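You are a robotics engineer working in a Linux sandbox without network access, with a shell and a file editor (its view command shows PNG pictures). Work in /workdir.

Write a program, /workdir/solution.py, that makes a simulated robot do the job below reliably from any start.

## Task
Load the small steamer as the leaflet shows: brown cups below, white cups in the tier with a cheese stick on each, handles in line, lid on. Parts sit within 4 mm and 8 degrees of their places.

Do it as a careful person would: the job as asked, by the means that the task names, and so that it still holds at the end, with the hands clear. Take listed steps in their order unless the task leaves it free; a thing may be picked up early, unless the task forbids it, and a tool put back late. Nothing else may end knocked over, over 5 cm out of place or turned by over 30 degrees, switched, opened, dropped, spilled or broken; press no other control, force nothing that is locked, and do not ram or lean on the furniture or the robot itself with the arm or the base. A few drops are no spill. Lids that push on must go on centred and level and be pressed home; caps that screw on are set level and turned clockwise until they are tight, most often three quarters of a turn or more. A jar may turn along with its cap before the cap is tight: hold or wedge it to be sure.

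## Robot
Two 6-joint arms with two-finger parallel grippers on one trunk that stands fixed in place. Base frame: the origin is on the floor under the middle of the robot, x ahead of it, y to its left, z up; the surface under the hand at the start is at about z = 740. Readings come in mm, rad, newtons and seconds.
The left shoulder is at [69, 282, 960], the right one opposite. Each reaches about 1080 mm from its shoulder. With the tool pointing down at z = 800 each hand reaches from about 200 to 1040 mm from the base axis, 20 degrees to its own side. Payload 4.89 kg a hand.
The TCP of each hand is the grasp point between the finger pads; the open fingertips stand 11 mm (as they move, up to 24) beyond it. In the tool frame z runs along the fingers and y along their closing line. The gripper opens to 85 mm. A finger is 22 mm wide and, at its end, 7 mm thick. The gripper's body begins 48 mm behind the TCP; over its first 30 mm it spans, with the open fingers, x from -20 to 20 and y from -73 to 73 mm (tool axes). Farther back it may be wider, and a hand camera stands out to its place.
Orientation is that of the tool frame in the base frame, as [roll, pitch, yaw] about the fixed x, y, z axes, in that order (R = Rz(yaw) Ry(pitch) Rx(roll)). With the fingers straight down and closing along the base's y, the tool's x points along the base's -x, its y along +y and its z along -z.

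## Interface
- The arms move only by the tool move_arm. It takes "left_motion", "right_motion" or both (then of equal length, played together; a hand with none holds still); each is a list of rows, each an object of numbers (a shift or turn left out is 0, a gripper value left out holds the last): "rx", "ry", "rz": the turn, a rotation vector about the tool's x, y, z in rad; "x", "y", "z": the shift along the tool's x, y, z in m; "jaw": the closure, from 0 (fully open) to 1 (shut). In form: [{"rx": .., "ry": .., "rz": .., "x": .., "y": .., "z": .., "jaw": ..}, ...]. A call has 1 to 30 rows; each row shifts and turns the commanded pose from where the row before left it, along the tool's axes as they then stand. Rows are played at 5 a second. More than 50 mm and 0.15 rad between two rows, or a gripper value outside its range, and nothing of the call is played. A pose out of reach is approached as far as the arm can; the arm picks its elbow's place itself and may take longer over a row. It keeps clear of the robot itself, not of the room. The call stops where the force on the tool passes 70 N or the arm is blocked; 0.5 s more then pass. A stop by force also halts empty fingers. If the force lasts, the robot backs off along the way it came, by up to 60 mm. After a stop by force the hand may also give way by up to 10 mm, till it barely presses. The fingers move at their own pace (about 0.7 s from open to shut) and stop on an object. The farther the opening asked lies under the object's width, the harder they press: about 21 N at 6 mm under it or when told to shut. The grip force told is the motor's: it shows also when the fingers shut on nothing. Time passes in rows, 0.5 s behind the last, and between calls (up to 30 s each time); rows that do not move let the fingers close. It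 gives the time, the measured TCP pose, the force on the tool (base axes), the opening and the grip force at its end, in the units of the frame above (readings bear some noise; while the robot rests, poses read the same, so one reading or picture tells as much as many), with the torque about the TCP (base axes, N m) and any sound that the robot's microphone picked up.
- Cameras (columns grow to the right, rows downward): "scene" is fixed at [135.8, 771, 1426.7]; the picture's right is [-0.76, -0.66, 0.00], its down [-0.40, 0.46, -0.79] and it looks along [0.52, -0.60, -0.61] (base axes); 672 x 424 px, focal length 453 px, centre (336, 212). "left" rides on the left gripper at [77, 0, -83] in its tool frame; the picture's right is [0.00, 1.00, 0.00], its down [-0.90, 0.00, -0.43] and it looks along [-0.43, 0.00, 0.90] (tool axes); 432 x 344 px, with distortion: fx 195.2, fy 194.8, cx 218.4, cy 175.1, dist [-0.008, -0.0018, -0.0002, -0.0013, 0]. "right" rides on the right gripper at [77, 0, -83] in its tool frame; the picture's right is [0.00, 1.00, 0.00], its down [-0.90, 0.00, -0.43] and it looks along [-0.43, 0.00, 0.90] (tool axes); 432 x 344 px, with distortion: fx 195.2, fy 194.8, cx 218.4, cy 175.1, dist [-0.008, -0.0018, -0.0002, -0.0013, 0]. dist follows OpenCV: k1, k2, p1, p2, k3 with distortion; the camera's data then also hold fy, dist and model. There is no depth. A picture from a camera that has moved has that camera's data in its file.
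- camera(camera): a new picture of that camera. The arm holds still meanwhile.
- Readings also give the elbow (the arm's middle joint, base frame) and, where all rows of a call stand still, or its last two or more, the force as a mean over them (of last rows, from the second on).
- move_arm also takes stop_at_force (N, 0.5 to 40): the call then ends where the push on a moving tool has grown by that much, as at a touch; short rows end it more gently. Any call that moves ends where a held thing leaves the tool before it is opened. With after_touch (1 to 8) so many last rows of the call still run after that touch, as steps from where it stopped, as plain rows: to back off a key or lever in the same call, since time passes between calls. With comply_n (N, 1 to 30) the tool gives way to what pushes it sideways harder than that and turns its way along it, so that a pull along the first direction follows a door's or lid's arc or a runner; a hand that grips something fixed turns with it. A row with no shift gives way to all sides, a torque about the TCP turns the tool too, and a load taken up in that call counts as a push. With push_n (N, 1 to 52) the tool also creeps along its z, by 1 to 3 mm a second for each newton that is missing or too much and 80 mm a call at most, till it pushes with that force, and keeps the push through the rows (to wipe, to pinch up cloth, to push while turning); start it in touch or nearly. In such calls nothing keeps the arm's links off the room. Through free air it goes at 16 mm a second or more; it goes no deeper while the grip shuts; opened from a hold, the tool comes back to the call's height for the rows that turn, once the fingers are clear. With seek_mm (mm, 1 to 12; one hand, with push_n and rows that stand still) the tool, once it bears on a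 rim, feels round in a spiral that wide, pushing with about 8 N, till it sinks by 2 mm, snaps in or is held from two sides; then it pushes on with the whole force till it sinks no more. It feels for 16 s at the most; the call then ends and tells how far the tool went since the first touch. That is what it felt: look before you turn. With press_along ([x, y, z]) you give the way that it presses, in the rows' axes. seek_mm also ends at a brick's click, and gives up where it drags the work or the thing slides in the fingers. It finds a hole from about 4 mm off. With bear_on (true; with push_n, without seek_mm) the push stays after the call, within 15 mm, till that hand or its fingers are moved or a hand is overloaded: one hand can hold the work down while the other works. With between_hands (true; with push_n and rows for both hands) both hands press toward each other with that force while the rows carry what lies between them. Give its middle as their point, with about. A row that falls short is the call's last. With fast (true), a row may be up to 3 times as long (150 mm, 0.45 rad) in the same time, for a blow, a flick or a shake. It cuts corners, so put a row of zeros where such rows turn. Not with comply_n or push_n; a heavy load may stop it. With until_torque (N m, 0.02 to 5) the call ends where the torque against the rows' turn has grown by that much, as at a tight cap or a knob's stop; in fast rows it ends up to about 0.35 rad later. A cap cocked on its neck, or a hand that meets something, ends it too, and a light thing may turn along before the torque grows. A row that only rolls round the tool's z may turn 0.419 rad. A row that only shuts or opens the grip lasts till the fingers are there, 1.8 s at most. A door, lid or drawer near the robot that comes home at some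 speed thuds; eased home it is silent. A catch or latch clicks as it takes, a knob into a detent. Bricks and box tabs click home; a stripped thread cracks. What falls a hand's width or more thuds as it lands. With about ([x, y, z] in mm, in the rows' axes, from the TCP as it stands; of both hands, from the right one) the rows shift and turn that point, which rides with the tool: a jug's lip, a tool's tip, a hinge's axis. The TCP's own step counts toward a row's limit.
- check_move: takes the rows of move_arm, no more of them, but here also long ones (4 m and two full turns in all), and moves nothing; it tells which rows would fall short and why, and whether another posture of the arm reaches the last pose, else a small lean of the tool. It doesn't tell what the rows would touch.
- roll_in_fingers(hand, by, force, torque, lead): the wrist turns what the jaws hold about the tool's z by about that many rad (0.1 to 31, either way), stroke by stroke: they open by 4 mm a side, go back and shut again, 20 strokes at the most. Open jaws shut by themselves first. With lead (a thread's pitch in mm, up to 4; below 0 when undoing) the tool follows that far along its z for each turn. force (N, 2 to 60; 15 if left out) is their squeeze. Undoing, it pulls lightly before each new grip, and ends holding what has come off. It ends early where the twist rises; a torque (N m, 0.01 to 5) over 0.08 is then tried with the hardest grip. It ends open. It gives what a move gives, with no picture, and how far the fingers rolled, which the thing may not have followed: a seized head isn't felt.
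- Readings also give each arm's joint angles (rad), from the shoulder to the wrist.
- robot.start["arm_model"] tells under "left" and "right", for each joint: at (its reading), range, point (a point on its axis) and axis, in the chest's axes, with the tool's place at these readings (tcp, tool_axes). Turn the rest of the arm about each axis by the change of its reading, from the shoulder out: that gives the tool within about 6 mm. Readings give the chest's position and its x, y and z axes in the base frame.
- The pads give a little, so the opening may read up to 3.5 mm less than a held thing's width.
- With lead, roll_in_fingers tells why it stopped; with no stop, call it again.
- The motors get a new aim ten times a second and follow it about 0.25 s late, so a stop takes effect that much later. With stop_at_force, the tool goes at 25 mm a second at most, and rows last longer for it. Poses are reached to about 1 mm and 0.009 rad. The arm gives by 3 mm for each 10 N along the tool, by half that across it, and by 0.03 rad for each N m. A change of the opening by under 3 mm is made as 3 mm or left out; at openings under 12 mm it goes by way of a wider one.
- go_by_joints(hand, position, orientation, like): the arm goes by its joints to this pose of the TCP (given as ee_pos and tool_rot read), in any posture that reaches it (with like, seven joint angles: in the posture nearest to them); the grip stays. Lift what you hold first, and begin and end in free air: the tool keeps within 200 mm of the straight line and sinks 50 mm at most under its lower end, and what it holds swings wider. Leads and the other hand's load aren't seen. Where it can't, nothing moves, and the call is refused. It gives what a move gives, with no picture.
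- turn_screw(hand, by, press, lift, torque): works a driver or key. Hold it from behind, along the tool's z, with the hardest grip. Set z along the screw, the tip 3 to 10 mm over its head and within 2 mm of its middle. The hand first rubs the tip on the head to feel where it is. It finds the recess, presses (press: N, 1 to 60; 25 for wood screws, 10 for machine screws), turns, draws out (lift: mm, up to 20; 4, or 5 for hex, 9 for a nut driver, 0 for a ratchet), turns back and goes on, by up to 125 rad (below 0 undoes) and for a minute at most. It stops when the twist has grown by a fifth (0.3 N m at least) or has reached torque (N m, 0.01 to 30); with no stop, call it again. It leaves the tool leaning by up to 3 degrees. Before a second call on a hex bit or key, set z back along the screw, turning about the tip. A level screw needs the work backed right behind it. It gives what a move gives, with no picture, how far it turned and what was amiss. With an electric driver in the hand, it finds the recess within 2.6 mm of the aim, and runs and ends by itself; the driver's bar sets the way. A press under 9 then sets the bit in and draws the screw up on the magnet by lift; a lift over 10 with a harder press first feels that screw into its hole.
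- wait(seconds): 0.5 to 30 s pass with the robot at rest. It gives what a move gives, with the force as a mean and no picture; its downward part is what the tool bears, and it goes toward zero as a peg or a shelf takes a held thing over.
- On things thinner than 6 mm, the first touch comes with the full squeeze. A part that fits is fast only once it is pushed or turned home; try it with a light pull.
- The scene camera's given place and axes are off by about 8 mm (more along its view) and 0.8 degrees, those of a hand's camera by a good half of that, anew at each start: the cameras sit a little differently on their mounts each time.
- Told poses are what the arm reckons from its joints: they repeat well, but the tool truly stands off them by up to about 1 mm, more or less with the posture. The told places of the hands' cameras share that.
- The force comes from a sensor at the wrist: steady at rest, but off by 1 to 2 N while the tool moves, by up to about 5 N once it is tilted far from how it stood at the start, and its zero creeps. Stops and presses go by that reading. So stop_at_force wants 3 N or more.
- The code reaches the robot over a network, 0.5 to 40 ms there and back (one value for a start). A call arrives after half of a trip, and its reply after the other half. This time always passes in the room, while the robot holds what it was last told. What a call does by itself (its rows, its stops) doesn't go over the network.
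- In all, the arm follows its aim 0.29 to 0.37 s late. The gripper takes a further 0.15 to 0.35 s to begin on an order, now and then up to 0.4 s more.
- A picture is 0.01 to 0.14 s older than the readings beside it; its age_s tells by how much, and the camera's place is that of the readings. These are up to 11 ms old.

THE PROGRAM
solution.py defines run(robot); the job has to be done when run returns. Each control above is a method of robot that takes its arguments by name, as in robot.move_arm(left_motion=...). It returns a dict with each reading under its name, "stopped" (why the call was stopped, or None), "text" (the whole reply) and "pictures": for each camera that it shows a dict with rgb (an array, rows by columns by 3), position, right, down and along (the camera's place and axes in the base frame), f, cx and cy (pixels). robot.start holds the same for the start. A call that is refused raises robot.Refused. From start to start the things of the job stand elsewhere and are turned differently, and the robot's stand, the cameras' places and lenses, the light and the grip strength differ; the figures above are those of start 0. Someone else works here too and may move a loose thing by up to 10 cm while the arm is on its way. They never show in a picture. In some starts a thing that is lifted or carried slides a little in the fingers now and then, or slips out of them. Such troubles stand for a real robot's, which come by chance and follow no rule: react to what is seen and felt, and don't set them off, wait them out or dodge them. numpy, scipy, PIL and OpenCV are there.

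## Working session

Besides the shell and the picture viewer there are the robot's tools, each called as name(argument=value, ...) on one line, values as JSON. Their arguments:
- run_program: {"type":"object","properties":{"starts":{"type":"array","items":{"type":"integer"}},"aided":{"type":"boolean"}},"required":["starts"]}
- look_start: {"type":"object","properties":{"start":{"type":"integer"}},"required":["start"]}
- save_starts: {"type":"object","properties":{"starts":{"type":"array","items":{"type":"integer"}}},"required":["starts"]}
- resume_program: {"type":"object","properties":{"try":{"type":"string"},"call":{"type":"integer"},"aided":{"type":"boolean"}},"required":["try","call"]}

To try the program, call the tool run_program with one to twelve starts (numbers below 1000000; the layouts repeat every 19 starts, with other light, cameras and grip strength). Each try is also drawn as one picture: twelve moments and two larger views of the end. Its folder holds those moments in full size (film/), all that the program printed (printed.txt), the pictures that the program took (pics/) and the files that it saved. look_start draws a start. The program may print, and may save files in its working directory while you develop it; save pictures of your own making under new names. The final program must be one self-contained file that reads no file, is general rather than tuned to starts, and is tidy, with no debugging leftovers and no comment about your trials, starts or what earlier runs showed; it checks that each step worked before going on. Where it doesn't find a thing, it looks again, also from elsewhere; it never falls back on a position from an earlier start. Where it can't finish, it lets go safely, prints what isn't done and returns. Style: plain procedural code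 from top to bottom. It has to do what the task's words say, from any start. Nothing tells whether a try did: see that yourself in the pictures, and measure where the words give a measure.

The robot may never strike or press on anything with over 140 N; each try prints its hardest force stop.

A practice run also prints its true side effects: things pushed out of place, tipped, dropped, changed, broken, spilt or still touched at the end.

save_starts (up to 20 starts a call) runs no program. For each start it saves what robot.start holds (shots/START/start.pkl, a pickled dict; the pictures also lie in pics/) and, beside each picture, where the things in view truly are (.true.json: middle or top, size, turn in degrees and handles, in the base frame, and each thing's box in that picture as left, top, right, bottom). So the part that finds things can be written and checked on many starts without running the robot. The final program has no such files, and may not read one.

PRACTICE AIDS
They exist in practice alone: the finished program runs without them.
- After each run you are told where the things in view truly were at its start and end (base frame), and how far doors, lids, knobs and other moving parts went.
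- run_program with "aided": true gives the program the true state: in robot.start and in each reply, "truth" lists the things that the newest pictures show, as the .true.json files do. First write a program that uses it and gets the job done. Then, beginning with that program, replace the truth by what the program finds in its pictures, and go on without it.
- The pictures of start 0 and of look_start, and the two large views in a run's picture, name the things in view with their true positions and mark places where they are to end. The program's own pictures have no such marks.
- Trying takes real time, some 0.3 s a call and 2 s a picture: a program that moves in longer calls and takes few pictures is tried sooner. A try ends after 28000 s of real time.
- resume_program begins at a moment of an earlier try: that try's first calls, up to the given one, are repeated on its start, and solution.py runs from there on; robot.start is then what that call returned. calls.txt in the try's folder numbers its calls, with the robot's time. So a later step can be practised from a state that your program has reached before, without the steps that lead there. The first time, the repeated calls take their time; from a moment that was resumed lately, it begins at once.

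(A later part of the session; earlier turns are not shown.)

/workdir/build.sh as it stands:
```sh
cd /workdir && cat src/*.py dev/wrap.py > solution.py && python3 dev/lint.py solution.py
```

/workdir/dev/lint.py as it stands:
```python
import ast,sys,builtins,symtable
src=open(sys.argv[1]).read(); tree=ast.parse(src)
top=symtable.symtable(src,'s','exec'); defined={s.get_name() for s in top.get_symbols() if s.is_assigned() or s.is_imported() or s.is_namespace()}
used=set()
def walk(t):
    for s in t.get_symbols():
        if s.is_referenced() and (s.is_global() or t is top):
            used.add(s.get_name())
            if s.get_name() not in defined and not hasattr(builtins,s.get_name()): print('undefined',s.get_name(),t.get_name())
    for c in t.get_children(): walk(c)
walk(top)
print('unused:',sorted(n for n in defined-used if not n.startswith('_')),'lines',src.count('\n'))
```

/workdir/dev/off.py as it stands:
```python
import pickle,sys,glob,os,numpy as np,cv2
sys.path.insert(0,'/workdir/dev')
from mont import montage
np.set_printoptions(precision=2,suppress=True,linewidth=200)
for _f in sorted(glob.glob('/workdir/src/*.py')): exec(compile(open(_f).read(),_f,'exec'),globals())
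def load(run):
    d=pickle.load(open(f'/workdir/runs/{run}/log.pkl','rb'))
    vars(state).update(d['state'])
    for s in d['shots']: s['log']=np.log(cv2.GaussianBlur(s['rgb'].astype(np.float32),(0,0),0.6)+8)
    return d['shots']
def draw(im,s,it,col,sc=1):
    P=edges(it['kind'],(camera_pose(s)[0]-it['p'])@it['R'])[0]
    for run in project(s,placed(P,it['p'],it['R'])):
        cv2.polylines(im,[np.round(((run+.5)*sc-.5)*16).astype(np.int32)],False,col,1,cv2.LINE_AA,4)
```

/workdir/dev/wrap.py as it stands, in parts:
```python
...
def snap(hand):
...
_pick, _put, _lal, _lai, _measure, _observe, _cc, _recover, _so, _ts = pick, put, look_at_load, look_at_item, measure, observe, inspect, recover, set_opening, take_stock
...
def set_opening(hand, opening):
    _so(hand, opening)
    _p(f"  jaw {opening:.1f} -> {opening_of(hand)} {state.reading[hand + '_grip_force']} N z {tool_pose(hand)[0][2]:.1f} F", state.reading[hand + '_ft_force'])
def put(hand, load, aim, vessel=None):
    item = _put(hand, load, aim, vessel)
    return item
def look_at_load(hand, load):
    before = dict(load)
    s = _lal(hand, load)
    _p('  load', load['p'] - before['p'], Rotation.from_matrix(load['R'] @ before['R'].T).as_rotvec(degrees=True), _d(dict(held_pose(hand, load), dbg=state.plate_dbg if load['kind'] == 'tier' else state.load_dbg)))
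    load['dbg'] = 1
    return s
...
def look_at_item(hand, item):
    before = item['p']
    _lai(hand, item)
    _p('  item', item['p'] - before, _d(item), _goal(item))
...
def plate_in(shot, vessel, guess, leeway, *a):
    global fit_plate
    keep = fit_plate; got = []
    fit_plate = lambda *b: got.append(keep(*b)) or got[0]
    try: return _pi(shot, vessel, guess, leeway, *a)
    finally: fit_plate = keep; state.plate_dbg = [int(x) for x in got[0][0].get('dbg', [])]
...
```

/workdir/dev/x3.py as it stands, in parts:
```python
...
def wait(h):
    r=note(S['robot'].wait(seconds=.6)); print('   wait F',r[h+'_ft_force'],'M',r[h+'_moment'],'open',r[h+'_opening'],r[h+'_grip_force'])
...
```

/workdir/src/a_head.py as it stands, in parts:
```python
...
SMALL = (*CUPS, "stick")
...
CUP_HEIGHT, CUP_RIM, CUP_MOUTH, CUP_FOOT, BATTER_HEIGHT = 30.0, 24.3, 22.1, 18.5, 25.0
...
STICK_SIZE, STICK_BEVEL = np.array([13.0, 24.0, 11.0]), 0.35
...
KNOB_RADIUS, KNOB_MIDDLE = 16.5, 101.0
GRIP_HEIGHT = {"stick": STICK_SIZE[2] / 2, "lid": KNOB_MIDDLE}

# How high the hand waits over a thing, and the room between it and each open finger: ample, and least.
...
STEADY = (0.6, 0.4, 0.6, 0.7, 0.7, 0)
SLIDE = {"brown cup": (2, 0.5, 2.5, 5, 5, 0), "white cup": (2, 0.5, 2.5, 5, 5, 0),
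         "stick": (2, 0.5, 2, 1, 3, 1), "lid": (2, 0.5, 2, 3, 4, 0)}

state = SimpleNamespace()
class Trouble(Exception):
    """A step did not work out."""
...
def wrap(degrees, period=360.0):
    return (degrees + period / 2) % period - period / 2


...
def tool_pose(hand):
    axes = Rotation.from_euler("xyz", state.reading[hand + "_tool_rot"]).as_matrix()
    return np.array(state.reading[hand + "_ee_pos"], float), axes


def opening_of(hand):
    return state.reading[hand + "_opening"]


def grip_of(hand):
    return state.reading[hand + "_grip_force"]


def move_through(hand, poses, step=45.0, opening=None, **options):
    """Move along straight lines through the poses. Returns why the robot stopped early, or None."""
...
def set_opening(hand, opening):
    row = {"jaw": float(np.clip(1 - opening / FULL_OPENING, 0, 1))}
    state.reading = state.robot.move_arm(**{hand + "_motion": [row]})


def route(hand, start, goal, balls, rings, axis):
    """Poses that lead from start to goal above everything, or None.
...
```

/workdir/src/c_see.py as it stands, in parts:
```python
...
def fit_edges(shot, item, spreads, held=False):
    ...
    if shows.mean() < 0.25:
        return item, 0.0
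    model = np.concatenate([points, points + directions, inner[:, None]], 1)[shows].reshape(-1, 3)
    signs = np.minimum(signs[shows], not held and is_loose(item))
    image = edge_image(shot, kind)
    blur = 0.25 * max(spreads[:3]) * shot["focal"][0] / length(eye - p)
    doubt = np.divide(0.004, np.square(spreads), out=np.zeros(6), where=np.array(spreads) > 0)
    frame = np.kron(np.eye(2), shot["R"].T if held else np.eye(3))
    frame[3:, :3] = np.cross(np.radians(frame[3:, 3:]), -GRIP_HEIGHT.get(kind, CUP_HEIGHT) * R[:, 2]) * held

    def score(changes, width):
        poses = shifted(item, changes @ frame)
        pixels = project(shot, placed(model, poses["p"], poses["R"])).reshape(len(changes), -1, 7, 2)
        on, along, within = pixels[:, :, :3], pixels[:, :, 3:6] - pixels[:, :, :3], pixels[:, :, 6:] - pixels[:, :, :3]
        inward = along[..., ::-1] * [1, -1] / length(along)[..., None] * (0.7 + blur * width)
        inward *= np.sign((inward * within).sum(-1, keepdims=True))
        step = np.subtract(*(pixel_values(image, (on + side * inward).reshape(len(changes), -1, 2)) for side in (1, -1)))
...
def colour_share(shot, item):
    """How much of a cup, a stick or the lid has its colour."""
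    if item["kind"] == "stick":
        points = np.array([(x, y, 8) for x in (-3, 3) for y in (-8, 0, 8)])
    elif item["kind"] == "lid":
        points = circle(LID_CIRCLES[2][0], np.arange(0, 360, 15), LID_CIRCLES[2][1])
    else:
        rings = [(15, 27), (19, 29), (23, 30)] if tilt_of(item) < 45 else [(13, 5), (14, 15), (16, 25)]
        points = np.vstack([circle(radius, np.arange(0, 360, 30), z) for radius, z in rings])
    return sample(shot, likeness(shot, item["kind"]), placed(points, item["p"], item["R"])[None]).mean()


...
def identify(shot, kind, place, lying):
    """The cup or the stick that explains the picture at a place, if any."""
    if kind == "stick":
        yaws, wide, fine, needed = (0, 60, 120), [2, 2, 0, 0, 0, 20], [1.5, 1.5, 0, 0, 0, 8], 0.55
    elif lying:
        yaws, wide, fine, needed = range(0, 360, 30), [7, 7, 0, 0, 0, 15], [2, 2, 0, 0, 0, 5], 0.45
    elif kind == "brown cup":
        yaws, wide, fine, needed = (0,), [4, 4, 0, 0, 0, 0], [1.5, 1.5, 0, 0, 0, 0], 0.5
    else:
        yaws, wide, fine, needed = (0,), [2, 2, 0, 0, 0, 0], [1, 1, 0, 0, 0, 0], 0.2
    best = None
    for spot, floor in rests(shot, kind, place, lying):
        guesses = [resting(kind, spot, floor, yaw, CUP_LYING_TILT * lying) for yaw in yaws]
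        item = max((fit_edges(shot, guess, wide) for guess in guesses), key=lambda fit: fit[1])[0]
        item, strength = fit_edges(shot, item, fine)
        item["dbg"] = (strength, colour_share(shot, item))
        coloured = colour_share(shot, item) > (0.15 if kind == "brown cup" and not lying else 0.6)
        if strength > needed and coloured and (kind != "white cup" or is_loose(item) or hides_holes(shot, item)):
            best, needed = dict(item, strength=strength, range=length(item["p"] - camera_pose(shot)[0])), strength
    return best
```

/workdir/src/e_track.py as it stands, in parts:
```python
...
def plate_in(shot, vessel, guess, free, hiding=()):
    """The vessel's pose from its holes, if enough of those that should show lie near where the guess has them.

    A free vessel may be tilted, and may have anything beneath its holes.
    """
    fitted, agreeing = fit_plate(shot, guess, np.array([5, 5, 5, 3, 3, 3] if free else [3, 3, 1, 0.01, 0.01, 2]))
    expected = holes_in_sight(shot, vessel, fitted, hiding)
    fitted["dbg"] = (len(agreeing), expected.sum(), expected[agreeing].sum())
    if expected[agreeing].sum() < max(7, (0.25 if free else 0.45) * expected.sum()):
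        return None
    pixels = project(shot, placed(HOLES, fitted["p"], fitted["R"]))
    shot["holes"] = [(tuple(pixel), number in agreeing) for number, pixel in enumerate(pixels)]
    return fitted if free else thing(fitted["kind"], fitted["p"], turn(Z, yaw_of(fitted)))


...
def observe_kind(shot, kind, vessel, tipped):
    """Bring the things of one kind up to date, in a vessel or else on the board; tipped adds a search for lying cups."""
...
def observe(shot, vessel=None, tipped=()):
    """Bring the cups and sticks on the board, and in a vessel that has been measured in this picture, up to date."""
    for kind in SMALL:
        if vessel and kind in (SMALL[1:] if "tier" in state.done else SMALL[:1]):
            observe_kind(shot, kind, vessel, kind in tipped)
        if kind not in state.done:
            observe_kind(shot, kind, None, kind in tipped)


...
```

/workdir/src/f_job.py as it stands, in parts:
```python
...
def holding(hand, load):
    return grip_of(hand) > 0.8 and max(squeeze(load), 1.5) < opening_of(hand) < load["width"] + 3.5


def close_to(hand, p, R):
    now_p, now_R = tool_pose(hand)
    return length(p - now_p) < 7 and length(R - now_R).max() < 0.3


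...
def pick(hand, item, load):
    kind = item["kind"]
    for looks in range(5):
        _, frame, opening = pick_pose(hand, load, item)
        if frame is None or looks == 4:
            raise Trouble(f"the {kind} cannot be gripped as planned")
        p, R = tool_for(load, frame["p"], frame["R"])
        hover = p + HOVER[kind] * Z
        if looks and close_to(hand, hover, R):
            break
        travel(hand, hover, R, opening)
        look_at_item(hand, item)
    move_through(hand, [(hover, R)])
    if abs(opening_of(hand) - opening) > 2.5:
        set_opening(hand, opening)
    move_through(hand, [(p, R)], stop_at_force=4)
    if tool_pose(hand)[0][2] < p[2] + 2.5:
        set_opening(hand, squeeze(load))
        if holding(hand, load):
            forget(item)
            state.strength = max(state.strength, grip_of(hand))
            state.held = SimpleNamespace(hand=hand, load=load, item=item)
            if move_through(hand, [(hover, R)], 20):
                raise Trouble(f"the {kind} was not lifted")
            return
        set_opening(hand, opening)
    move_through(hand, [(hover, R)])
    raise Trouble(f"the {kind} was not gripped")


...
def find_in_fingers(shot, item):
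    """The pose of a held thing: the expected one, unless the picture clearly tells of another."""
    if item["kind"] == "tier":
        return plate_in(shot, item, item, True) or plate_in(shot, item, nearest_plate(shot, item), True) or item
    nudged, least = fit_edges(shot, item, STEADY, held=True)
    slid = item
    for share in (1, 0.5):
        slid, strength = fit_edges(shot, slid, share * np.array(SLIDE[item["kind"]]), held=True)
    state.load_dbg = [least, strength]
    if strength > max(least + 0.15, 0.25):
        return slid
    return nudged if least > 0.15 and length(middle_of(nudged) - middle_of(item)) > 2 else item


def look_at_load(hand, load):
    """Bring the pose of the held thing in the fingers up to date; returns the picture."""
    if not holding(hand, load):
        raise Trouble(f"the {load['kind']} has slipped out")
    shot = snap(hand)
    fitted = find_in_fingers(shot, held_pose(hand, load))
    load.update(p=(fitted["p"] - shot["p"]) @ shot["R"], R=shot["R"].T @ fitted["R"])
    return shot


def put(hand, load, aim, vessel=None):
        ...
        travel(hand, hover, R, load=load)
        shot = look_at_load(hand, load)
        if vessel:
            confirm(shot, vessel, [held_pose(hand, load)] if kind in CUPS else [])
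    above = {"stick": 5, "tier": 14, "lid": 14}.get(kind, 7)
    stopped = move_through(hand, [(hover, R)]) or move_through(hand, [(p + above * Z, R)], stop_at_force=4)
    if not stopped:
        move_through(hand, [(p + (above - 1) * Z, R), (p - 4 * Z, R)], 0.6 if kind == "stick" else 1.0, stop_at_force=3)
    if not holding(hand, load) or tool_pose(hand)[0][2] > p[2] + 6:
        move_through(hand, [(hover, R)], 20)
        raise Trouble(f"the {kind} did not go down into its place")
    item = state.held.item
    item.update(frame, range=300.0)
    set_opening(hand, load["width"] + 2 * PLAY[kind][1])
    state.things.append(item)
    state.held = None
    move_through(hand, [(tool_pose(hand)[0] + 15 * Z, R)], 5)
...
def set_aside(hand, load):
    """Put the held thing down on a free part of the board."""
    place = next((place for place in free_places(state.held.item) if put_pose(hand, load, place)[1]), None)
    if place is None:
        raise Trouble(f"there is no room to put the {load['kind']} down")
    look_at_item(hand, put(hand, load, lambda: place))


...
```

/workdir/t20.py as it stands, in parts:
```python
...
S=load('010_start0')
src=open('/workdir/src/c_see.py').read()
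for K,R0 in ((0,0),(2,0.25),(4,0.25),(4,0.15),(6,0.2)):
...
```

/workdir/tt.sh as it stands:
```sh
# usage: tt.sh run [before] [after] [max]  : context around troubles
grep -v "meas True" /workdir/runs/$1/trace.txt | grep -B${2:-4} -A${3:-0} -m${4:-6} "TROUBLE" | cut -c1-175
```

```bash
cd /workdir; sh tt.sh 016_start5 6 8 4; echo ------; sh tt.sh 016_start6 6 8 4
```

```text
[258 s55 518]   jaw 54.6 -> 54.9 0.1 N z 908.6 F [0.4, -0.2, 0.5]
[261 s56 521]   item [ 1.   1.3 -0.3] white cup [718.8  41.  871. ] [0.46, 1.0] err[-59.2   2.   -0. ] tilt 0/0 GOAL d[1.3 1.2 0. ] yaw+0.0
[261 s56 521] PICK right white cup [ 648.8 -278.9  752. ] handicap 0.3 tilt 5 w 48.6
[264 s57 528]   item [-0.   0.1  0. ] white cup [ 648.8 -278.8  752. ] [0.47, 1.0] err[-0.2  0.2  0. ] tilt 0/0 
[267 s57 534]   jaw 41.1 -> 40.9 0.0 N z 794.6 F [0.3, -0.4, 0.9]
[268 s57 536]   jaw 66.6 -> 66.8 0.0 N z 794.6 F [0.2, 0.0, 0.9]
[269 s57 537] TROUBLE the white cup was not gripped
[269 s57 537] RECOVER
[272 s58 540]   insp lid [ 838.9 -284.5  752. ] 0 err[-0.1  0.5  0.5] tilt 0/0 
[275 s59 549]   insp tier [747.9 -12.6 870.7] 0 err[-0.1 -0.6  0.1] yaw-0 tilt 0/0 GOAL d[ 0.4 -0.9  0. ] yaw+0.3
[276 s59 556] PICK right white cup [ 648.8 -278.8  752. ] handicap 0.3 tilt 5 w 48.6
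[279 s60 560]   + NEW white cup [ 594.2 -233.7  752. ] [0.57, 1.0] err[0.2 0.3 0. ] tilt 0/0
[279 s60 560]   - GONE white cup [ 648.8 -278.8  752. ] [0.47, 1.0] err[ 54.8 -44.8   0. ] tilt 0/0
[279 s60 560] TROUBLE the white cup is not where it was
[279 s60 560] RECOVER
[282 s61 564]   insp lid [ 839.2 -284.5  752. ] 0 err[0.2 0.5 0.5] tilt 0/0 
[285 s62 572]   insp tier [748.  -12.3 870.7] 0 err[ 0.  -0.3  0.1] yaw+0 tilt 0/0 GOAL d[ 0.4 -0.9  0. ] yaw+0.3
[285 s62 572] PICK left white cup [ 594.2 -233.7  752. ] handicap 0.3 tilt 5 w 48.6
[288 s63 578]   item [-0.3  0.1  0. ] white cup [ 593.9 -233.6  752. ] [0.58, 1.0] err[-0.1  0.4  0. ] tilt 0/0 
[291 s63 586]   jaw 41.1 -> 48.3 37.6 N z 794.7 F [1.0, -1.5, 1.6]
[295 s64 591]   load [-0.  0.  0.] [0. 0. 0.] white cup [687.7 -12.4 956.8] [0.69, 0.71] err[-0.4 -0.3  0.8] tilt 0/3
[299 s64 601]   jaw 54.6 -> 55.3 0.1 N z 915.2 F [0.9, -1.5, 1.1]
--
[304 s66 610]       white cup [688.  -11.3 871.1] [0.67, 1.0] err[-0.  -0.3  0.1] tilt 0/0 GOAL d[0.3 1.1 0. ] yaw-0.0
[305 s66 616] PICK right stick [483.1  91.7 740. ] handicap 0.01 tilt 10 w 13.0
[308 s67 621]   + NEW stick [587.4 105.  752. ] [0.56, 0.67] err[14.4  2.   0.5] yaw+1 tilt 0/0
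[308 s67 621]   item [ 1. -1.  0.] stick [484.1  90.7 740. ] [0.84, 1.0] err[ 0.1 -0.3  0.5] yaw+1 tilt 0/180 
[311 s67 628]   jaw 11.8 -> 18.9 0.1 N z 767.6 F [0.6, -0.6, 0.6]
[312 s67 629]   jaw 27.0 -> 27.3 0.0 N z 767.6 F [0.6, -0.6, 0.8]
[313 s67 630] TROUBLE the stick was not gripped
[313 s67 630] RECOVER
[316 s68 636]   insp lid [ 839.  -284.7  752. ] 0 err[0.  0.3 0.5] tilt 0/0 
[319 s69 645]   insp tier [747.6 -12.2 871.2] 0 err[-0.4 -0.2  0.6] yaw+0 tilt 0/0 GOAL d[ 0.4 -0.9  0. ] yaw+0.3
[320 s69 651] PICK right stick [484.1  90.7 740. ] handicap 0.01 tilt 10 w 13.0
[323 s70 657]   item [ 0.1 -0.4  0. ] stick [484.2  90.3 740. ] [0.84, 1.0] err[0.2 0.3 0.5] yaw-0 tilt 0/180 
[326 s70 663]   jaw 11.8 -> 12.9 5.1 N z 767.5 F [0.7, -0.6, 0.7]
[330 s71 669]   load [-0. -0.  0.] [ 0. -0. -0.] stick [807.2 -12.1 955.4] [0.81, 0.85] err[ 0.2 -0.1 -0.1] yaw-0 tilt 0/180
[334 s71 678]   jaw 19.0 -> 18.9 0.0 N z 923.3 F [1.0, -0.1, 0.5]
--
[412 s85 819]   item [ 0.2 -0.   0. ] stick [572.7  53.3 752. ] [0.91, 1.0] err[-0.3  0.3  0.5] yaw-0 tilt 0/0 
[415 s85 824]   jaw 11.8 -> 12.9 5.1 N z 780.1 F [0.5, 0.1, 0.2]
[419 s86 830]   load [ 0. -0.  0.] [ 0.  0. -0.] stick [687.9 -10.7 956.9] [0.81, 0.83] err[-0.1 -0.7 -0.6] yaw+0 tilt 0/0
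[423 s86 839]   jaw 19.0 -> 18.9 0.1 N z 923.8 F [1.1, -0.3, 0.9]
[426 s87 842]   - GONE white cup [717.8 -63.1 870.8] [0.63, 0.93] err[-0.2 -0.1 -0.2] tilt 0/0
[426 s87 842]   item [-0.1  0.1  0.3] stick [687.3 -11.3 895.8] [0.92, 1.0] err[-0.7  0.7  0.3] yaw+2 tilt 0/0 GOAL d[-0.3  0.3  0. ] yaw+2.2
[426 s87 842] TROUBLE no stick can be gripped
[426 s87 842] RECOVER
[428 s88 849]   insp lid [ 838.7 -284.9  752. ] 0 err[-0.3  0.1  0.5] tilt 0/0 
[431 s89 860]   + NEW white cup [718.3 -63.5 871.1] [0.62, 0.93] err[ 0.3 -0.5  0.1] tilt 0/0
[431 s89 860]   insp tier [747.7 -12.5 871.1] 0 err[-0.3 -0.5  0.5] yaw+0 tilt 0/0 GOAL d[ 0.4 -0.9  0. ] yaw+0.3
[433 s90 869]   insp tier [747.6 -11.8 871.5] 0 err[-0.4  0.2  0.9] yaw+0 tilt 0/0 GOAL d[ 0.4 -0.9  0. ] yaw+0.3
[433 s90 869] DONE stick
[433 s90 869]       stick [807.2 -10.3 896.5] [0.89, 1.0] err[-0.8 -0.3  1. ] yaw+1 tilt 0/180 GOAL d[-0.4  1.2  0. ] yaw+0.8
[433 s90 869]       stick [777.7 -62.8 896.5] [0.88, 1.0] err[59.7  1.2  1. ] yaw+60 tilt 0/0 GOAL d[0.5 0.5 0. ] yaw+0.2
------
[176 s41 380] DONE tier
[176 s41 380]       tier [877.1 -21.2 870.7] 0 err[0.3 0.8 0.1] yaw+1 tilt 0/0 GOAL d[0.9 0.1 0.3] yaw+0.5
[176 s41 380] PICK right white cup [ 665.3 -429.4  752. ] handicap 0.06 tilt 25 w 48.6
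[180 s42 392]   item [ 0.5 -0.1  0. ] white cup [ 665.8 -429.6  752. ] [0.53, 1.0] err[0.8 0.4 0. ] tilt 0/0 
[183 s42 399]   jaw 41.1 -> 41.2 0.0 N z 788.5 F [-0.2, 0.1, 0.7]
[184 s42 400]   jaw 66.6 -> 67.2 0.0 N z 788.6 F [-0.2, 0.0, 0.7]
[185 s42 402] TROUBLE the white cup was not gripped
[185 s42 402] RECOVER
[188 s43 405]   insp lid [ 937.4 -314.9  752. ] 0 err[1.4 1.1 0.5] tilt 0/0 
[190 s44 408]   insp tier [877.2 -21.4 870.3] 0 err[ 0.2  0.6 -0.3] yaw+0 tilt 0/0 GOAL d[ 0.6 -0.1  0.3] yaw+0.5
[190 s44 408] PICK right white cup [ 665.8 -429.6  752. ] handicap 0.06 tilt 25 w 48.6
[193 s45 413]   - GONE white cup [ 665.8 -429.6  752. ] [0.53, 1.0] err[ 15.8 -70.6   0. ] tilt 0/0
[193 s45 413] TROUBLE the white cup is not where it was
[193 s45 413] RECOVER
[196 s46 418]   insp lid [ 937.  -314.7  752. ] 0 err[1.  1.3 0.5] tilt 0/0 
[198 s47 422]   insp tier [877.1 -21.3 870.3] 0 err[ 0.1  0.7 -0.3] yaw+1 tilt 0/0 GOAL d[ 0.6 -0.   0.3] yaw+0.5
[200 s48 435]   + NEW white cup [ 650.9 -358.9  752. ] [0.43, 1.0] err[0.9 0.1 0. ] tilt 0/0
[200 s48 435] PICK right white cup [ 612.  -142.3  752. ] handicap 0.06 tilt 25 w 48.6
[204 s49 450]   item [0.4 0.4 0. ] white cup [ 612.4 -141.9  752. ] [0.58, 0.91] err[0.4 0.1 0. ] tilt 0/0 
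[207 s49 458]   jaw 41.1 -> 49.7 23.4 N z 788.9 F [-0.5, -0.1, 0.5]
[211 s50 464]   load [-0. -0.  0.] [-0.  0.  0.] white cup [929.5 -50.5 955.1] [0.67, 0.76] err[-0.5  0.4  0.1] tilt 0/0
--
[398 s83 814]   item [-1.6  0.5  0. ] stick [731.5 -24.1 752. ] [0.77, 1.0] err[-0.5  0.9  0.5] yaw-0 tilt 0/0 
[401 s83 820]   jaw 11.3 -> 12.9 5.4 N z 781.1 F [-0.3, -0.2, 0.6]
[405 s84 824]   load [0. 0. 0.] [0. 0. 0.] stick [824.9   7.5 955.5] [0.91, 0.0] err[-0.1 -0.5  1. ] yaw+0 tilt 0/0
[409 s84 833]   jaw 19.0 -> 19.6 0.1 N z 925.3 F [0.6, -0.2, 0.9]
[412 s85 835]   - GONE white cup [825.7   8.4 869.9] [0.56, 0.81] err[ 0.7  1.4 -1.1] tilt 0/0
[412 s85 835]   - GONE stick [825.5   8.7 894.9] [0.77, 1.0] err[-0.5 -0.3 -0.6] yaw+0 tilt 0/0
[412 s85 835] TROUBLE the stick is not where it was
[412 s85 835] RECOVER
[414 s86 841]   insp lid [ 936.4 -315.1  752. ] 0 err[0.4 0.9 0.5] tilt 0/0 
[416 s87 845]   + NEW stick [819.1  14.6 870.4] [0.88, 1.0] err[ -6.9   5.6 -25.1] yaw+1 tilt 0/0
[416 s87 845]   insp tier [877.2 -21.1 870.4] [0, 6, 0] err[ 0.2  0.9 -0.2] yaw+0 tilt 0/0 GOAL d[ 0.6 -0.   0.3] yaw+0.5
[451 s102 928] PICK left stick [819.1  14.6 870.4] handicap 1.5 tilt 5 w 24.0
[453 s103 932]   meas False [0. 0. 0.] err[ 0.2  0.9 -0.2] yaw+0 tilt 0/0 [9, 22, 9]
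[453 s103 932] TROUBLE the tier is not where it was
[453 s103 932] RECOVER
[456 s104 943]   insp lid [ 936.5 -314.6  752. ] 0 err[0.5 1.4 0.5] tilt 0/0 
[458 s105 946]   insp tier [876.9 -21.3 870.6] [0, 6, 0] err[-0.1  0.7  0. ] yaw+0 tilt 0/0 GOAL d[ 0.6 -0.   0.3] yaw+0.5
[493 s120 1034] PICK left stick [819.1  14.6 870.6] handicap 1.5 tilt 5 w 24.0
[495 s121 1038]   meas False [0. 0. 0.] err[-0.1  0.7  0. ] yaw+0 tilt 0/0 [10, 21, 9]
[495 s121 1038] TROUBLE the tier is not where it was
[495 s121 1038] RECOVER
[498 s122 1049]   insp lid [ 936. -315.  752.] 0 err[-0.   1.   0.5] tilt 0/0 
```

```bash
cd /workdir; cat t23.py; rm -f v.png; python3 t23.py 016_start2 63 64 67; grep -n "left the" -A3 runs/016_start2/calls.txt | head; sed -n 284,290p runs/016_start2/calls.txt | cut -c1-400
```

```text
exec(open('/workdir/dev/off.py').read())
S=load(sys.argv[1])
ims=[]
for i in map(int,sys.argv[2:]):
    s=S[i]; state.mount=s['mount']; l=s['held'][1]
    it=thing(l['kind'],s['p']+s['R']@l['p'],s['R']@l['R'])
    f=it
    for share in (1,0.5): f,st=fit_edges(s,f,share*np.array(SLIDE[l['kind']]),held=True)
    sc,w,h={'stick':(5,130,170),'lid':(1.5,320,240)}.get(l['kind'],(3,180,160))
    im=cv2.resize(s['rgb'],None,fx=sc,fy=sc,interpolation=cv2.INTER_CUBIC)
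    im=(255*(im/255.)**0.6).astype(np.uint8)
    c=project(s,middle_of(it)[None])[0]*sc
    x,y=int(c[0]),int(c[1])
    crop=lambda: im[max(y-h,0):y+h,max(x-w,0):x+w].copy()
    ims.append(crop())
    draw(im,s,it,(0,255,255),sc)
    draw(im,s,f,(255,0,255),sc)
    ims.append(crop())
montage(ims,6,1)
284 594.7 s move_arm
285 597.7 s move_arm
286 599.9 s move_arm
287 600.6 s move_arm
288 602.4 s move_arm
289 608.4 s move_arm
290 615.9 s move_arm
```

View /workdir/v.png

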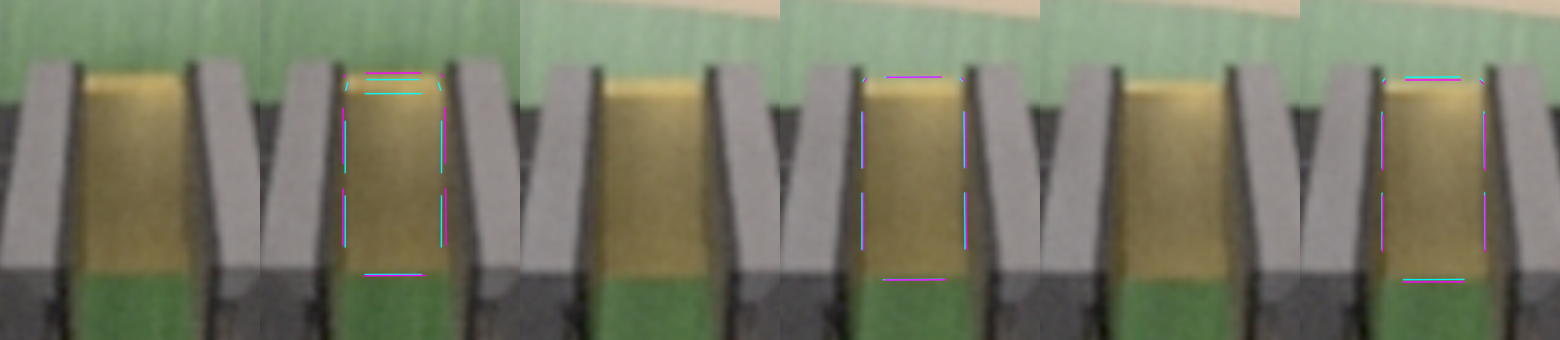

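```bash
cd /workdir; cat runs/01[56]_*/trace.txt | grep " meas " | grep -oE "meas (True|False).*\[[0-9]+, [0-9]+, [0-9]+\]$" | sed -E 's/meas (True|False).*\[([0-9]+), ([0-9]+), ([0-9]+)\]/\1 \2 \3 \4/' | python3 -c "
import sys,numpy as np
L=[l.split() for l in sys.stdin]
A=np.array([[l[0]=='True',*map(int,l[1:])] for l in L],float)
r=A[:,3]/np.maximum(A[:,2],1)
print(len(A),np.percentile(r,[0,1,2,5,10,50]))
for a,q in sorted(zip(A.tolist(),r),key=lambda x:x[1])[:30]: print(a,round(q,2))
print(np.percentile(A[:,2],[0,1,5,10,50]))
"
```

```text
406 [0.         0.38235931 0.42857143 0.70092593 0.78947368 0.94339623]
[0.0, 0.0, 6.0, 0.0] 0.0
[0.0, 8.0, 21.0, 7.0] 0.33
[0.0, 9.0, 20.0, 7.0] 0.35
[0.0, 8.0, 21.0, 8.0] 0.38
[0.0, 9.0, 21.0, 8.0] 0.38
[0.0, 9.0, 22.0, 9.0] 0.41
[0.0, 9.0, 22.0, 9.0] 0.41
[0.0, 10.0, 21.0, 9.0] 0.43
[0.0, 9.0, 21.0, 9.0] 0.43
[0.0, 9.0, 21.0, 9.0] 0.43
[1.0, 15.0, 13.0, 8.0] 0.62
[1.0, 19.0, 29.0, 19.0] 0.66
[1.0, 19.0, 29.0, 19.0] 0.66
[1.0, 19.0, 29.0, 19.0] 0.66
[1.0, 19.0, 29.0, 19.0] 0.66
[1.0, 19.0, 29.0, 19.0] 0.66
[1.0, 19.0, 29.0, 19.0] 0.66
[1.0, 20.0, 29.0, 19.0] 0.66
[1.0, 19.0, 29.0, 19.0] 0.66
[1.0, 19.0, 28.0, 19.0] 0.68
[1.0, 22.0, 30.0, 21.0] 0.7
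[1.0, 19.0, 27.0, 19.0] 0.7
[1.0, 11.0, 14.0, 10.0] 0.71
[1.0, 13.0, 18.0, 13.0] 0.72
[1.0, 11.0, 15.0, 11.0] 0.73
[1.0, 14.0, 19.0, 14.0] 0.74
[1.0, 15.0, 19.0, 14.0] 0.74
[1.0, 14.0, 19.0, 14.0] 0.74
[1.0, 14.0, 19.0, 14.0] 0.74
[1.0, 15.0, 20.0, 15.0] 0.75
[ 5.  6. 11. 14. 20.]
```

```bash
cd /workdir; cat > dev/ed.py <<'E'
class F:
    def __init__(s,p): s.p='/workdir/src/'+p+'.py' if '/' not in p else p; s.s=open(s.p).read()
    def __enter__(s): return s.rep
    def rep(s,a,b):
        assert s.s.count(a)==1,(a,s.s.count(a))
        s.s=s.s.replace(a,b)
    def __exit__(s,t,*a):
        if t is None: open(s.p,'w').write(s.s)
E
python3 - <<'E'
import sys; sys.path.insert(0,'/workdir/dev')
from ed import F
with F('a_head') as rep:
    rep('''    state.reading = state.robot.move_arm(**{hand + "_motion": [row]})
''','''    state.reading = state.robot.move_arm(**{hand + "_motion": [row]})
    if abs(opening_of(hand) - opening) > 1.5 and grip_of(hand) < 0.8:
        state.reading = state.robot.wait(seconds=1)
''')
    rep('''SLIDE = {"brown cup": (2, 0.5, 2.5, 5, 5, 0), "white cup": (2, 0.5, 2.5, 5, 5, 0),
         "stick": (2, 0.5, 2, 1, 3, 1), "lid": (2, 0.5, 2, 3, 4, 0)}''','''SLIDE = {"brown cup": (2, 0.5, 2.5, 5, 5, 0), "white cup": (2, 0.5, 2.5, 5, 5, 0), "lid": (2, 0.5, 2, 3, 4, 0)}''')
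    rep("GRIP_HEIGHT = {\"stick\": STICK_SIZE[2] / 2, \"lid\": KNOB_MIDDLE}\n","")
with F('c_see') as rep:
    rep("-GRIP_HEIGHT.get(kind, CUP_HEIGHT) * R[:, 2]","-(KNOB_MIDDLE if kind == \"lid\" else CUP_HEIGHT) * R[:, 2]")
    rep("[1.5, 1.5, 0, 0, 0, 8], 0.55","[1.5, 1.5, 0, 0, 0, 8], 0.62")
with F('e_track') as rep:
    rep('''    for kind in SMALL:
        if vessel and kind in (SMALL[1:] if "tier" in state.done else SMALL[:1]):
            observe_kind(shot, kind, vessel, kind in tipped)
        if kind not in state.done:
            observe_kind(shot, kind, None, kind in tipped)
''','''    for kind in SMALL:
        if kind not in state.done:
            if vessel and (kind == "brown cup" or "tier" in state.done):
                observe_kind(shot, kind, vessel, kind in tipped)
            observe_kind(shot, kind, None, kind in tipped)
''')
    rep("0.25 if free else 0.45","0.25 if free else 0.4")
with F('f_job') as rep:
    rep('''            if move_through(hand, [(hover, R)], 20):
                raise Trouble(f"the {kind} was not lifted")
            return
        set_opening(hand, opening)
    move_through(hand, [(hover, R)])
''','''            move_through(hand, [(hover, R)], 20)
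            return check_grip(hand, load)
        set_opening(hand, opening)
    move_through(hand, [(hover, R)])
    look_at_item(hand, item)
''')
    rep('''def close_to(hand, p, R):''','''def check_grip(hand, load):
    if not holding(hand, load):
        raise Trouble(f"the {load['kind']} has slipped out")


def close_to(hand, p, R):''')
    rep('''    if not holding(hand, load):
        raise Trouble(f"the {load['kind']} has slipped out")
    shot = snap(hand)
''','''    check_grip(hand, load)
    shot = snap(hand)
''')
    rep('''    if item["kind"] == "tier":
        return plate_in(shot, item, item, True)''','''    if item["kind"] == "stick":
        return item
    if item["kind"] == "tier":
        return plate_in(shot, item, item, True)''')
    rep('''def put(hand, load, aim, vessel=None):
    """Set the held thing down where aim() tells; vessel is the one that it goes into, if that can be watched."""''','''def put(hand, load, aim, vessel=None, leeway=6.0):
    """Set the held thing down where aim() tells, if it touches no higher than leeway over that.

    The vessel is the one that it goes into, if that can be watched.
    """''')
    rep("tool_pose(hand)[0][2] > p[2] + 6:","tool_pose(hand)[0][2] > p[2] + leeway:")
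    rep("put(hand, load, lambda: place))","put(hand, load, lambda: place, leeway=18.0))")
with F('/workdir/dev/wrap.py') as rep:
    rep('''def put(hand, load, aim, vessel=None):
    item = _put(hand, load, aim, vessel)
    return item
''','')
    rep("else state.load_dbg)","else getattr(state, 'load_dbg', 0))")
E
sh build.sh
```

```text
unused: [] lines 1636
```

run_program(starts=[7,8,9,10], aided=true)

```text
start 7: the program ran to its end; ended at 870 s after 361 calls; force stops 0; side effects: none; picture: runs/017_start7/film.png
truly, at the start (base frame, mm): small steamer pot middle [826.0, 78.0, 814.0], turned -90.0 degrees; small steamer tier middle [829.0, 393.0, 785.0], turned -68.0 degrees; small steamer lid middle [829.0, -227.0, 806.0], turned -90.0 degrees; brown batter cup middle [601.0, 323.0, 767.0], turned -90.0 degrees; white batter cup middle [573.0, -170.0, 767.0], turned -42.0 degrees; cheese stick middle [636.0, 244.0, 757.0], turned -50.0 degrees; brown batter cup middle [569.0, 411.0, 767.0], turned -104.0 degrees; white batter cup middle [601.0, -247.0, 767.0], turned -90.0 degrees; cheese stick middle [664.0, 172.0, 757.0], turned -156.0 degrees; brown batter cup middle [601.0, 483.0, 767.0], turned -90.0 degrees; white batter cup middle [567.0, -348.0, 767.0], turned -47.0 degrees; cheese stick middle [675.0, -178.0, 757.0], turned 6.0 degrees; brown batter cup middle [679.0, 323.0, 767.0], turned -90.0 degrees; white batter cup middle [675.0, -119.0, 767.0], turned 72.0 degrees; cheese stick middle [588.0, 163.0, 757.0], turned -7.0 degrees; brown batter cup middle [679.0, 403.0, 767.0], turned -90.0 degrees
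truly, at the end (base frame, mm): small steamer pot middle [826.0, 78.0, 814.0], turned -90.0 degrees; small steamer lid middle [829.0, -227.0, 806.0], turned -90.0 degrees; cheese stick middle [636.0, 244.0, 757.0], turned -50.0 degrees; cheese stick middle [664.0, 172.0, 757.0], turned -156.0 degrees; white batter cup middle [528.0, -364.0, 761.0], turned -81.0 degrees; cheese stick middle [675.0, -178.0, 757.0], turned 6.0 degrees; cheese stick middle [588.0, 163.0, 757.0], turned -7.0 degrees; white batter cup middle [775.0, 108.0, 886.0], turned -83.0 degrees; purple puto pack middle [746.0, -635.0, 762.0], turned 3.0 degrees; white puto pack middle [746.0, -730.0, 762.0], turned -2.0 degrees
Trouble: the white cup has slipped out.
Trouble: the left hand did not get to [ 500. -368.  850.]: None.
Trouble: the left hand did not get to [ 499. -368.  849.]: None.
Trouble: the left hand did not get to [ 499. -368.  849.]: None.
Trouble: the left hand did not get to [ 499. -368.  849.]: None.
Trouble: the left hand did not get to [ 499. -368.  849.]: None.
Trouble: the left hand did not get to [ 499. -368.  849.]: None.
Trouble: the left hand did not get to [ 498. -368.  853.]: None.
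Trouble: the left hand did not get to [ 497. -368.  851.]: None.
Trouble: the left hand did not get to [ 497. -368.  851.]: None.
Stopped: placing the white cup keeps failing. Not done: white cup, stick, lid.
cpu 94.2

start 8: the program ran to its end; ended at 1029 s after 409 calls; force stops 0; side effects: none; picture: runs/017_start8/film.png
truly, at the start (base frame, mm): small steamer pot middle [776.0, 78.0, 814.0], turned -90.0 degrees; small steamer tier middle [779.0, 393.0, 785.0], turned -68.0 degrees; small steamer lid middle [776.0, -248.0, 806.0], turned -178.0 degrees; brown batter cup middle [551.0, 323.0, 767.0], turned -90.0 degrees; white batter cup middle [515.0, 46.0, 767.0], turned 60.0 degrees; cheese stick middle [561.0, 174.0, 757.0], turned -41.0 degrees; brown batter cup middle [551.0, 403.0, 767.0], turned -90.0 degrees; white batter cup middle [551.0, -247.0, 767.0], turned -90.0 degrees; cheese stick middle [555.0, 273.0, 757.0], turned -130.0 degrees; brown batter cup middle [551.0, 483.0, 767.0], turned -90.0 degrees; white batter cup middle [515.0, -51.0, 767.0], turned 47.0 degrees; cheese stick middle [576.0, -26.0, 757.0], turned -118.0 degrees; brown batter cup middle [629.0, 323.0, 767.0], turned -90.0 degrees; white batter cup middle [591.0, -160.0, 767.0], turned 165.0 degrees; cheese stick middle [609.0, 52.0, 757.0], turned 172.0 degrees; brown batter cup middle [629.0, 403.0, 767.0], turned -90.0 degrees
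truly, at the end (base frame, mm): small steamer pot middle [776.0, 78.0, 814.0], turned -90.0 degrees; small steamer tier middle [777.0, 78.0, 900.0], turned -91.0 degrees; small steamer lid middle [776.0, -248.0, 806.0], turned -178.0 degrees; cheese stick middle [561.0, 174.0, 757.0], turned -41.0 degrees; cheese stick middle [555.0, 273.0, 757.0], turned -130.0 degrees; cheese stick middle [576.0, -26.0, 757.0], turned -118.0 degrees; cheese stick middle [609.0, 52.0, 757.0], turned 172.0 degrees; white batter cup middle [487.0, -172.0, 761.0], turned -74.0 degrees; cheese stick middle [614.0, 99.0, 757.0], turned 145.0 degrees; cheese stick middle [625.0, -68.0, 757.0], turned -156.0 degrees; purple puto pack middle [696.0, -635.0, 762.0], turned 3.0 degrees; white puto pack middle [696.0, -730.0, 762.0], turned -2.0 degrees
Trouble: the brown cup was not gripped.
Trouble: the white cup is not where it was.
Trouble: the white cup is not where it was.
Trouble: the white cup is not where it was.
Trouble: the white cup is not where it was.
Trouble: the white cup is not where it was.
Trouble: the white cup is not where it was.
Trouble: the white cup is not where it was.
Trouble: the white cup is not where it was.
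Trouble: the white cup is not where it was.
Trouble: the white cup is not where it was.
Stopped: placing the white cup keeps failing. Not done: white cup, stick, lid.
cpu 196.0

start 9: the program ran to its end; ended at 466 s after 215 calls; force stops 0; side effects: none; picture: runs/017_start9/film.png
truly, at the start (base frame, mm): small steamer pot middle [926.0, 78.0, 814.0], turned -90.0 degrees; small steamer tier middle [929.0, 393.0, 785.0], turned -68.0 degrees; small steamer lid middle [929.0, -227.0, 806.0], turned -90.0 degrees; brown batter cup middle [704.0, 276.0, 767.0], turned 61.0 degrees; white batter cup middle [701.0, -167.0, 767.0], turned -90.0 degrees; cheese stick middle [723.0, 203.0, 757.0], turned -86.0 degrees; brown batter cup middle [683.0, 396.0, 767.0], turned 51.0 degrees; white batter cup middle [701.0, -247.0, 767.0], turned -90.0 degrees; cheese stick middle [761.0, 172.0, 757.0], turned 29.0 degrees; brown batter cup middle [701.0, 483.0, 767.0], turned -90.0 degrees; white batter cup middle [683.0, -343.0, 767.0], turned 56.0 degrees; cheese stick middle [780.0, -4.0, 757.0], turned 124.0 degrees; brown batter cup middle [779.0, 323.0, 767.0], turned -90.0 degrees; white batter cup middle [779.0, -167.0, 767.0], turned -90.0 degrees; cheese stick middle [778.0, -96.0, 757.0], turned 83.0 degrees; brown batter cup middle [760.0, 78.0, 767.0], turned 176.0 degrees
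truly, at the end (base frame, mm): small steamer pot middle [926.0, 78.0, 814.0], turned -90.0 degrees; small steamer tier middle [926.0, 78.0, 900.0], turned -90.0 degrees; small steamer lid middle [929.0, -227.0, 806.0], turned -90.0 degrees; white batter cup middle [979.0, 108.0, 886.0], turned 45.0 degrees; cheese stick middle [723.0, 203.0, 757.0], turned -86.0 degrees; white batter cup middle [756.0, 288.0, 767.0], turned -82.0 degrees; cheese stick middle [761.0, 172.0, 757.0], turned 29.0 degrees; white batter cup middle [683.0, -343.0, 767.0], turned 56.0 degrees; cheese stick middle [780.0, -4.0, 757.0], turned 124.0 degrees; white batter cup middle [779.0, -167.0, 767.0], turned -90.0 degrees; cheese stick middle [778.0, -96.0, 757.0], turned 83.0 degrees; white batter cup middle [768.0, -251.0, 767.0], turned -167.0 degrees; cheese stick middle [666.0, -112.0, 757.0], turned -95.0 degrees; white batter cup middle [767.0, -337.0, 767.0], turned -87.0 degrees; cheese stick middle [674.0, -2.0, 757.0], turned -29.0 degrees; purple puto pack middle [846.0, -635.0, 762.0], turned 3.0 degrees
Trouble: the left hand has no way to [975.  51. 992.].
Trouble: the left hand has no way to [ 400.  500. 1070.].
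Trouble: the left hand has no way to [ 400.  500. 1070.].
Trouble: the left hand has no way to [ 400.  500. 1070.].
Trouble: the left hand has no way to [ 400.  500. 1070.].
Trouble: the left hand has no way to [ 400.  500. 1070.].
Trouble: the left hand has no way to [ 400.  500. 1070.].
Trouble: the left hand has no way to [ 400.  500. 1070.].
Trouble: the left hand has no way to [ 400.  500. 1070.].
Trouble: the left hand has no way to [ 400.  500. 1070.].
Trouble: the left hand has no way to [ 400.  500. 1070.].
Trouble: the left hand has no way to [ 400.  500. 1070.].
Trouble: the left hand has no way to [ 400.  500. 1070.].
Trouble: the left hand has no way to [ 400.  500. 1070.].
Trouble: the left hand has no way to [ 400.  500. 1070.].
Trouble: the left hand has no way to [ 400.  500. 1070.].
Trouble: the left hand has no way to [ 400.  500. 1070.].
Trouble: the left hand has no way to [ 400.  500. 1070.].
Trouble: the left hand has no way to [ 400.  500. 1070.].
Trouble: the left hand has no way to [ 400.  500. 1070.].
Trouble: the left hand has no way to [ 400.  500. 1070.].
Trouble: the left hand has no way to [ 400.  500. 1070.].
Trouble: the left hand has no way to [ 400.  500. 1070.].
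Stopped: placing the white cup keeps failing. Not done: white cup, stick, lid.
cpu 39.3

start 10: the program ran to its end; ended at 977 s after 463 calls; force stops 0; side effects: none; picture: runs/017_start10/film.png
truly, at the start (base frame, mm): small steamer pot middle [926.0, 78.0, 814.0], turned -90.0 degrees; small steamer tier middle [929.0, 393.0, 785.0], turned -68.0 degrees; small steamer lid middle [929.0, -227.0, 806.0], turned -90.0 degrees; brown batter cup middle [693.0, 292.0, 767.0], turned 153.0 degrees; white batter cup middle [701.0, -167.0, 767.0], turned -90.0 degrees; cheese stick middle [713.0, 162.0, 757.0], turned 123.0 degrees; brown batter cup middle [701.0, 403.0, 767.0], turned -90.0 degrees; white batter cup middle [701.0, -247.0, 767.0], turned -90.0 degrees; cheese stick middle [771.0, 166.0, 757.0], turned 169.0 degrees; brown batter cup middle [701.0, 483.0, 767.0], turned -90.0 degrees; white batter cup middle [706.0, -351.0, 767.0], turned -33.0 degrees; cheese stick middle [667.0, -16.0, 757.0], turned 69.0 degrees; brown batter cup middle [779.0, 323.0, 767.0], turned -90.0 degrees; white batter cup middle [779.0, -167.0, 767.0], turned -90.0 degrees; cheese stick middle [781.0, 75.0, 757.0], turned 84.0 degrees; brown batter cup middle [779.0, 403.0, 767.0], turned -90.0 degrees
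truly, at the end (base frame, mm): small steamer pot middle [926.0, 78.0, 814.0], turned -90.0 degrees; small steamer tier middle [926.0, 79.0, 900.0], turned -89.0 degrees; small steamer lid middle [926.0, 79.0, 978.0], turned -135.0 degrees; white batter cup middle [977.0, 109.0, 886.0], turned 45.0 degrees; cheese stick middle [977.0, 109.0, 901.0], turned 30.0 degrees; white batter cup middle [980.0, 51.0, 886.0], turned -147.0 degrees; cheese stick middle [875.0, 50.0, 901.0], turned -150.0 degrees; white batter cup middle [927.0, 20.0, 886.0], turned -92.0 degrees; cheese stick middle [979.0, 50.0, 901.0], turned 151.0 degrees; white batter cup middle [925.0, 140.0, 886.0], turned -90.0 degrees; cheese stick middle [875.0, 111.0, 901.0], turned 150.0 degrees; white batter cup middle [873.0, 109.0, 886.0], turned -97.0 degrees; cheese stick middle [925.0, 140.0, 901.0], turned -90.0 degrees; white batter cup middle [874.0, 49.0, 886.0], turned -37.0 degrees; cheese stick middle [927.0, 20.0, 901.0], turned 91.0 degrees; purple puto pack middle [846.0, -635.0, 762.0], turned 3.0 degrees
Trouble: the left hand has no way to [975.  54. 993.].
Trouble: the left hand has no way to [926.  24. 998.].
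cpu 67.2
```

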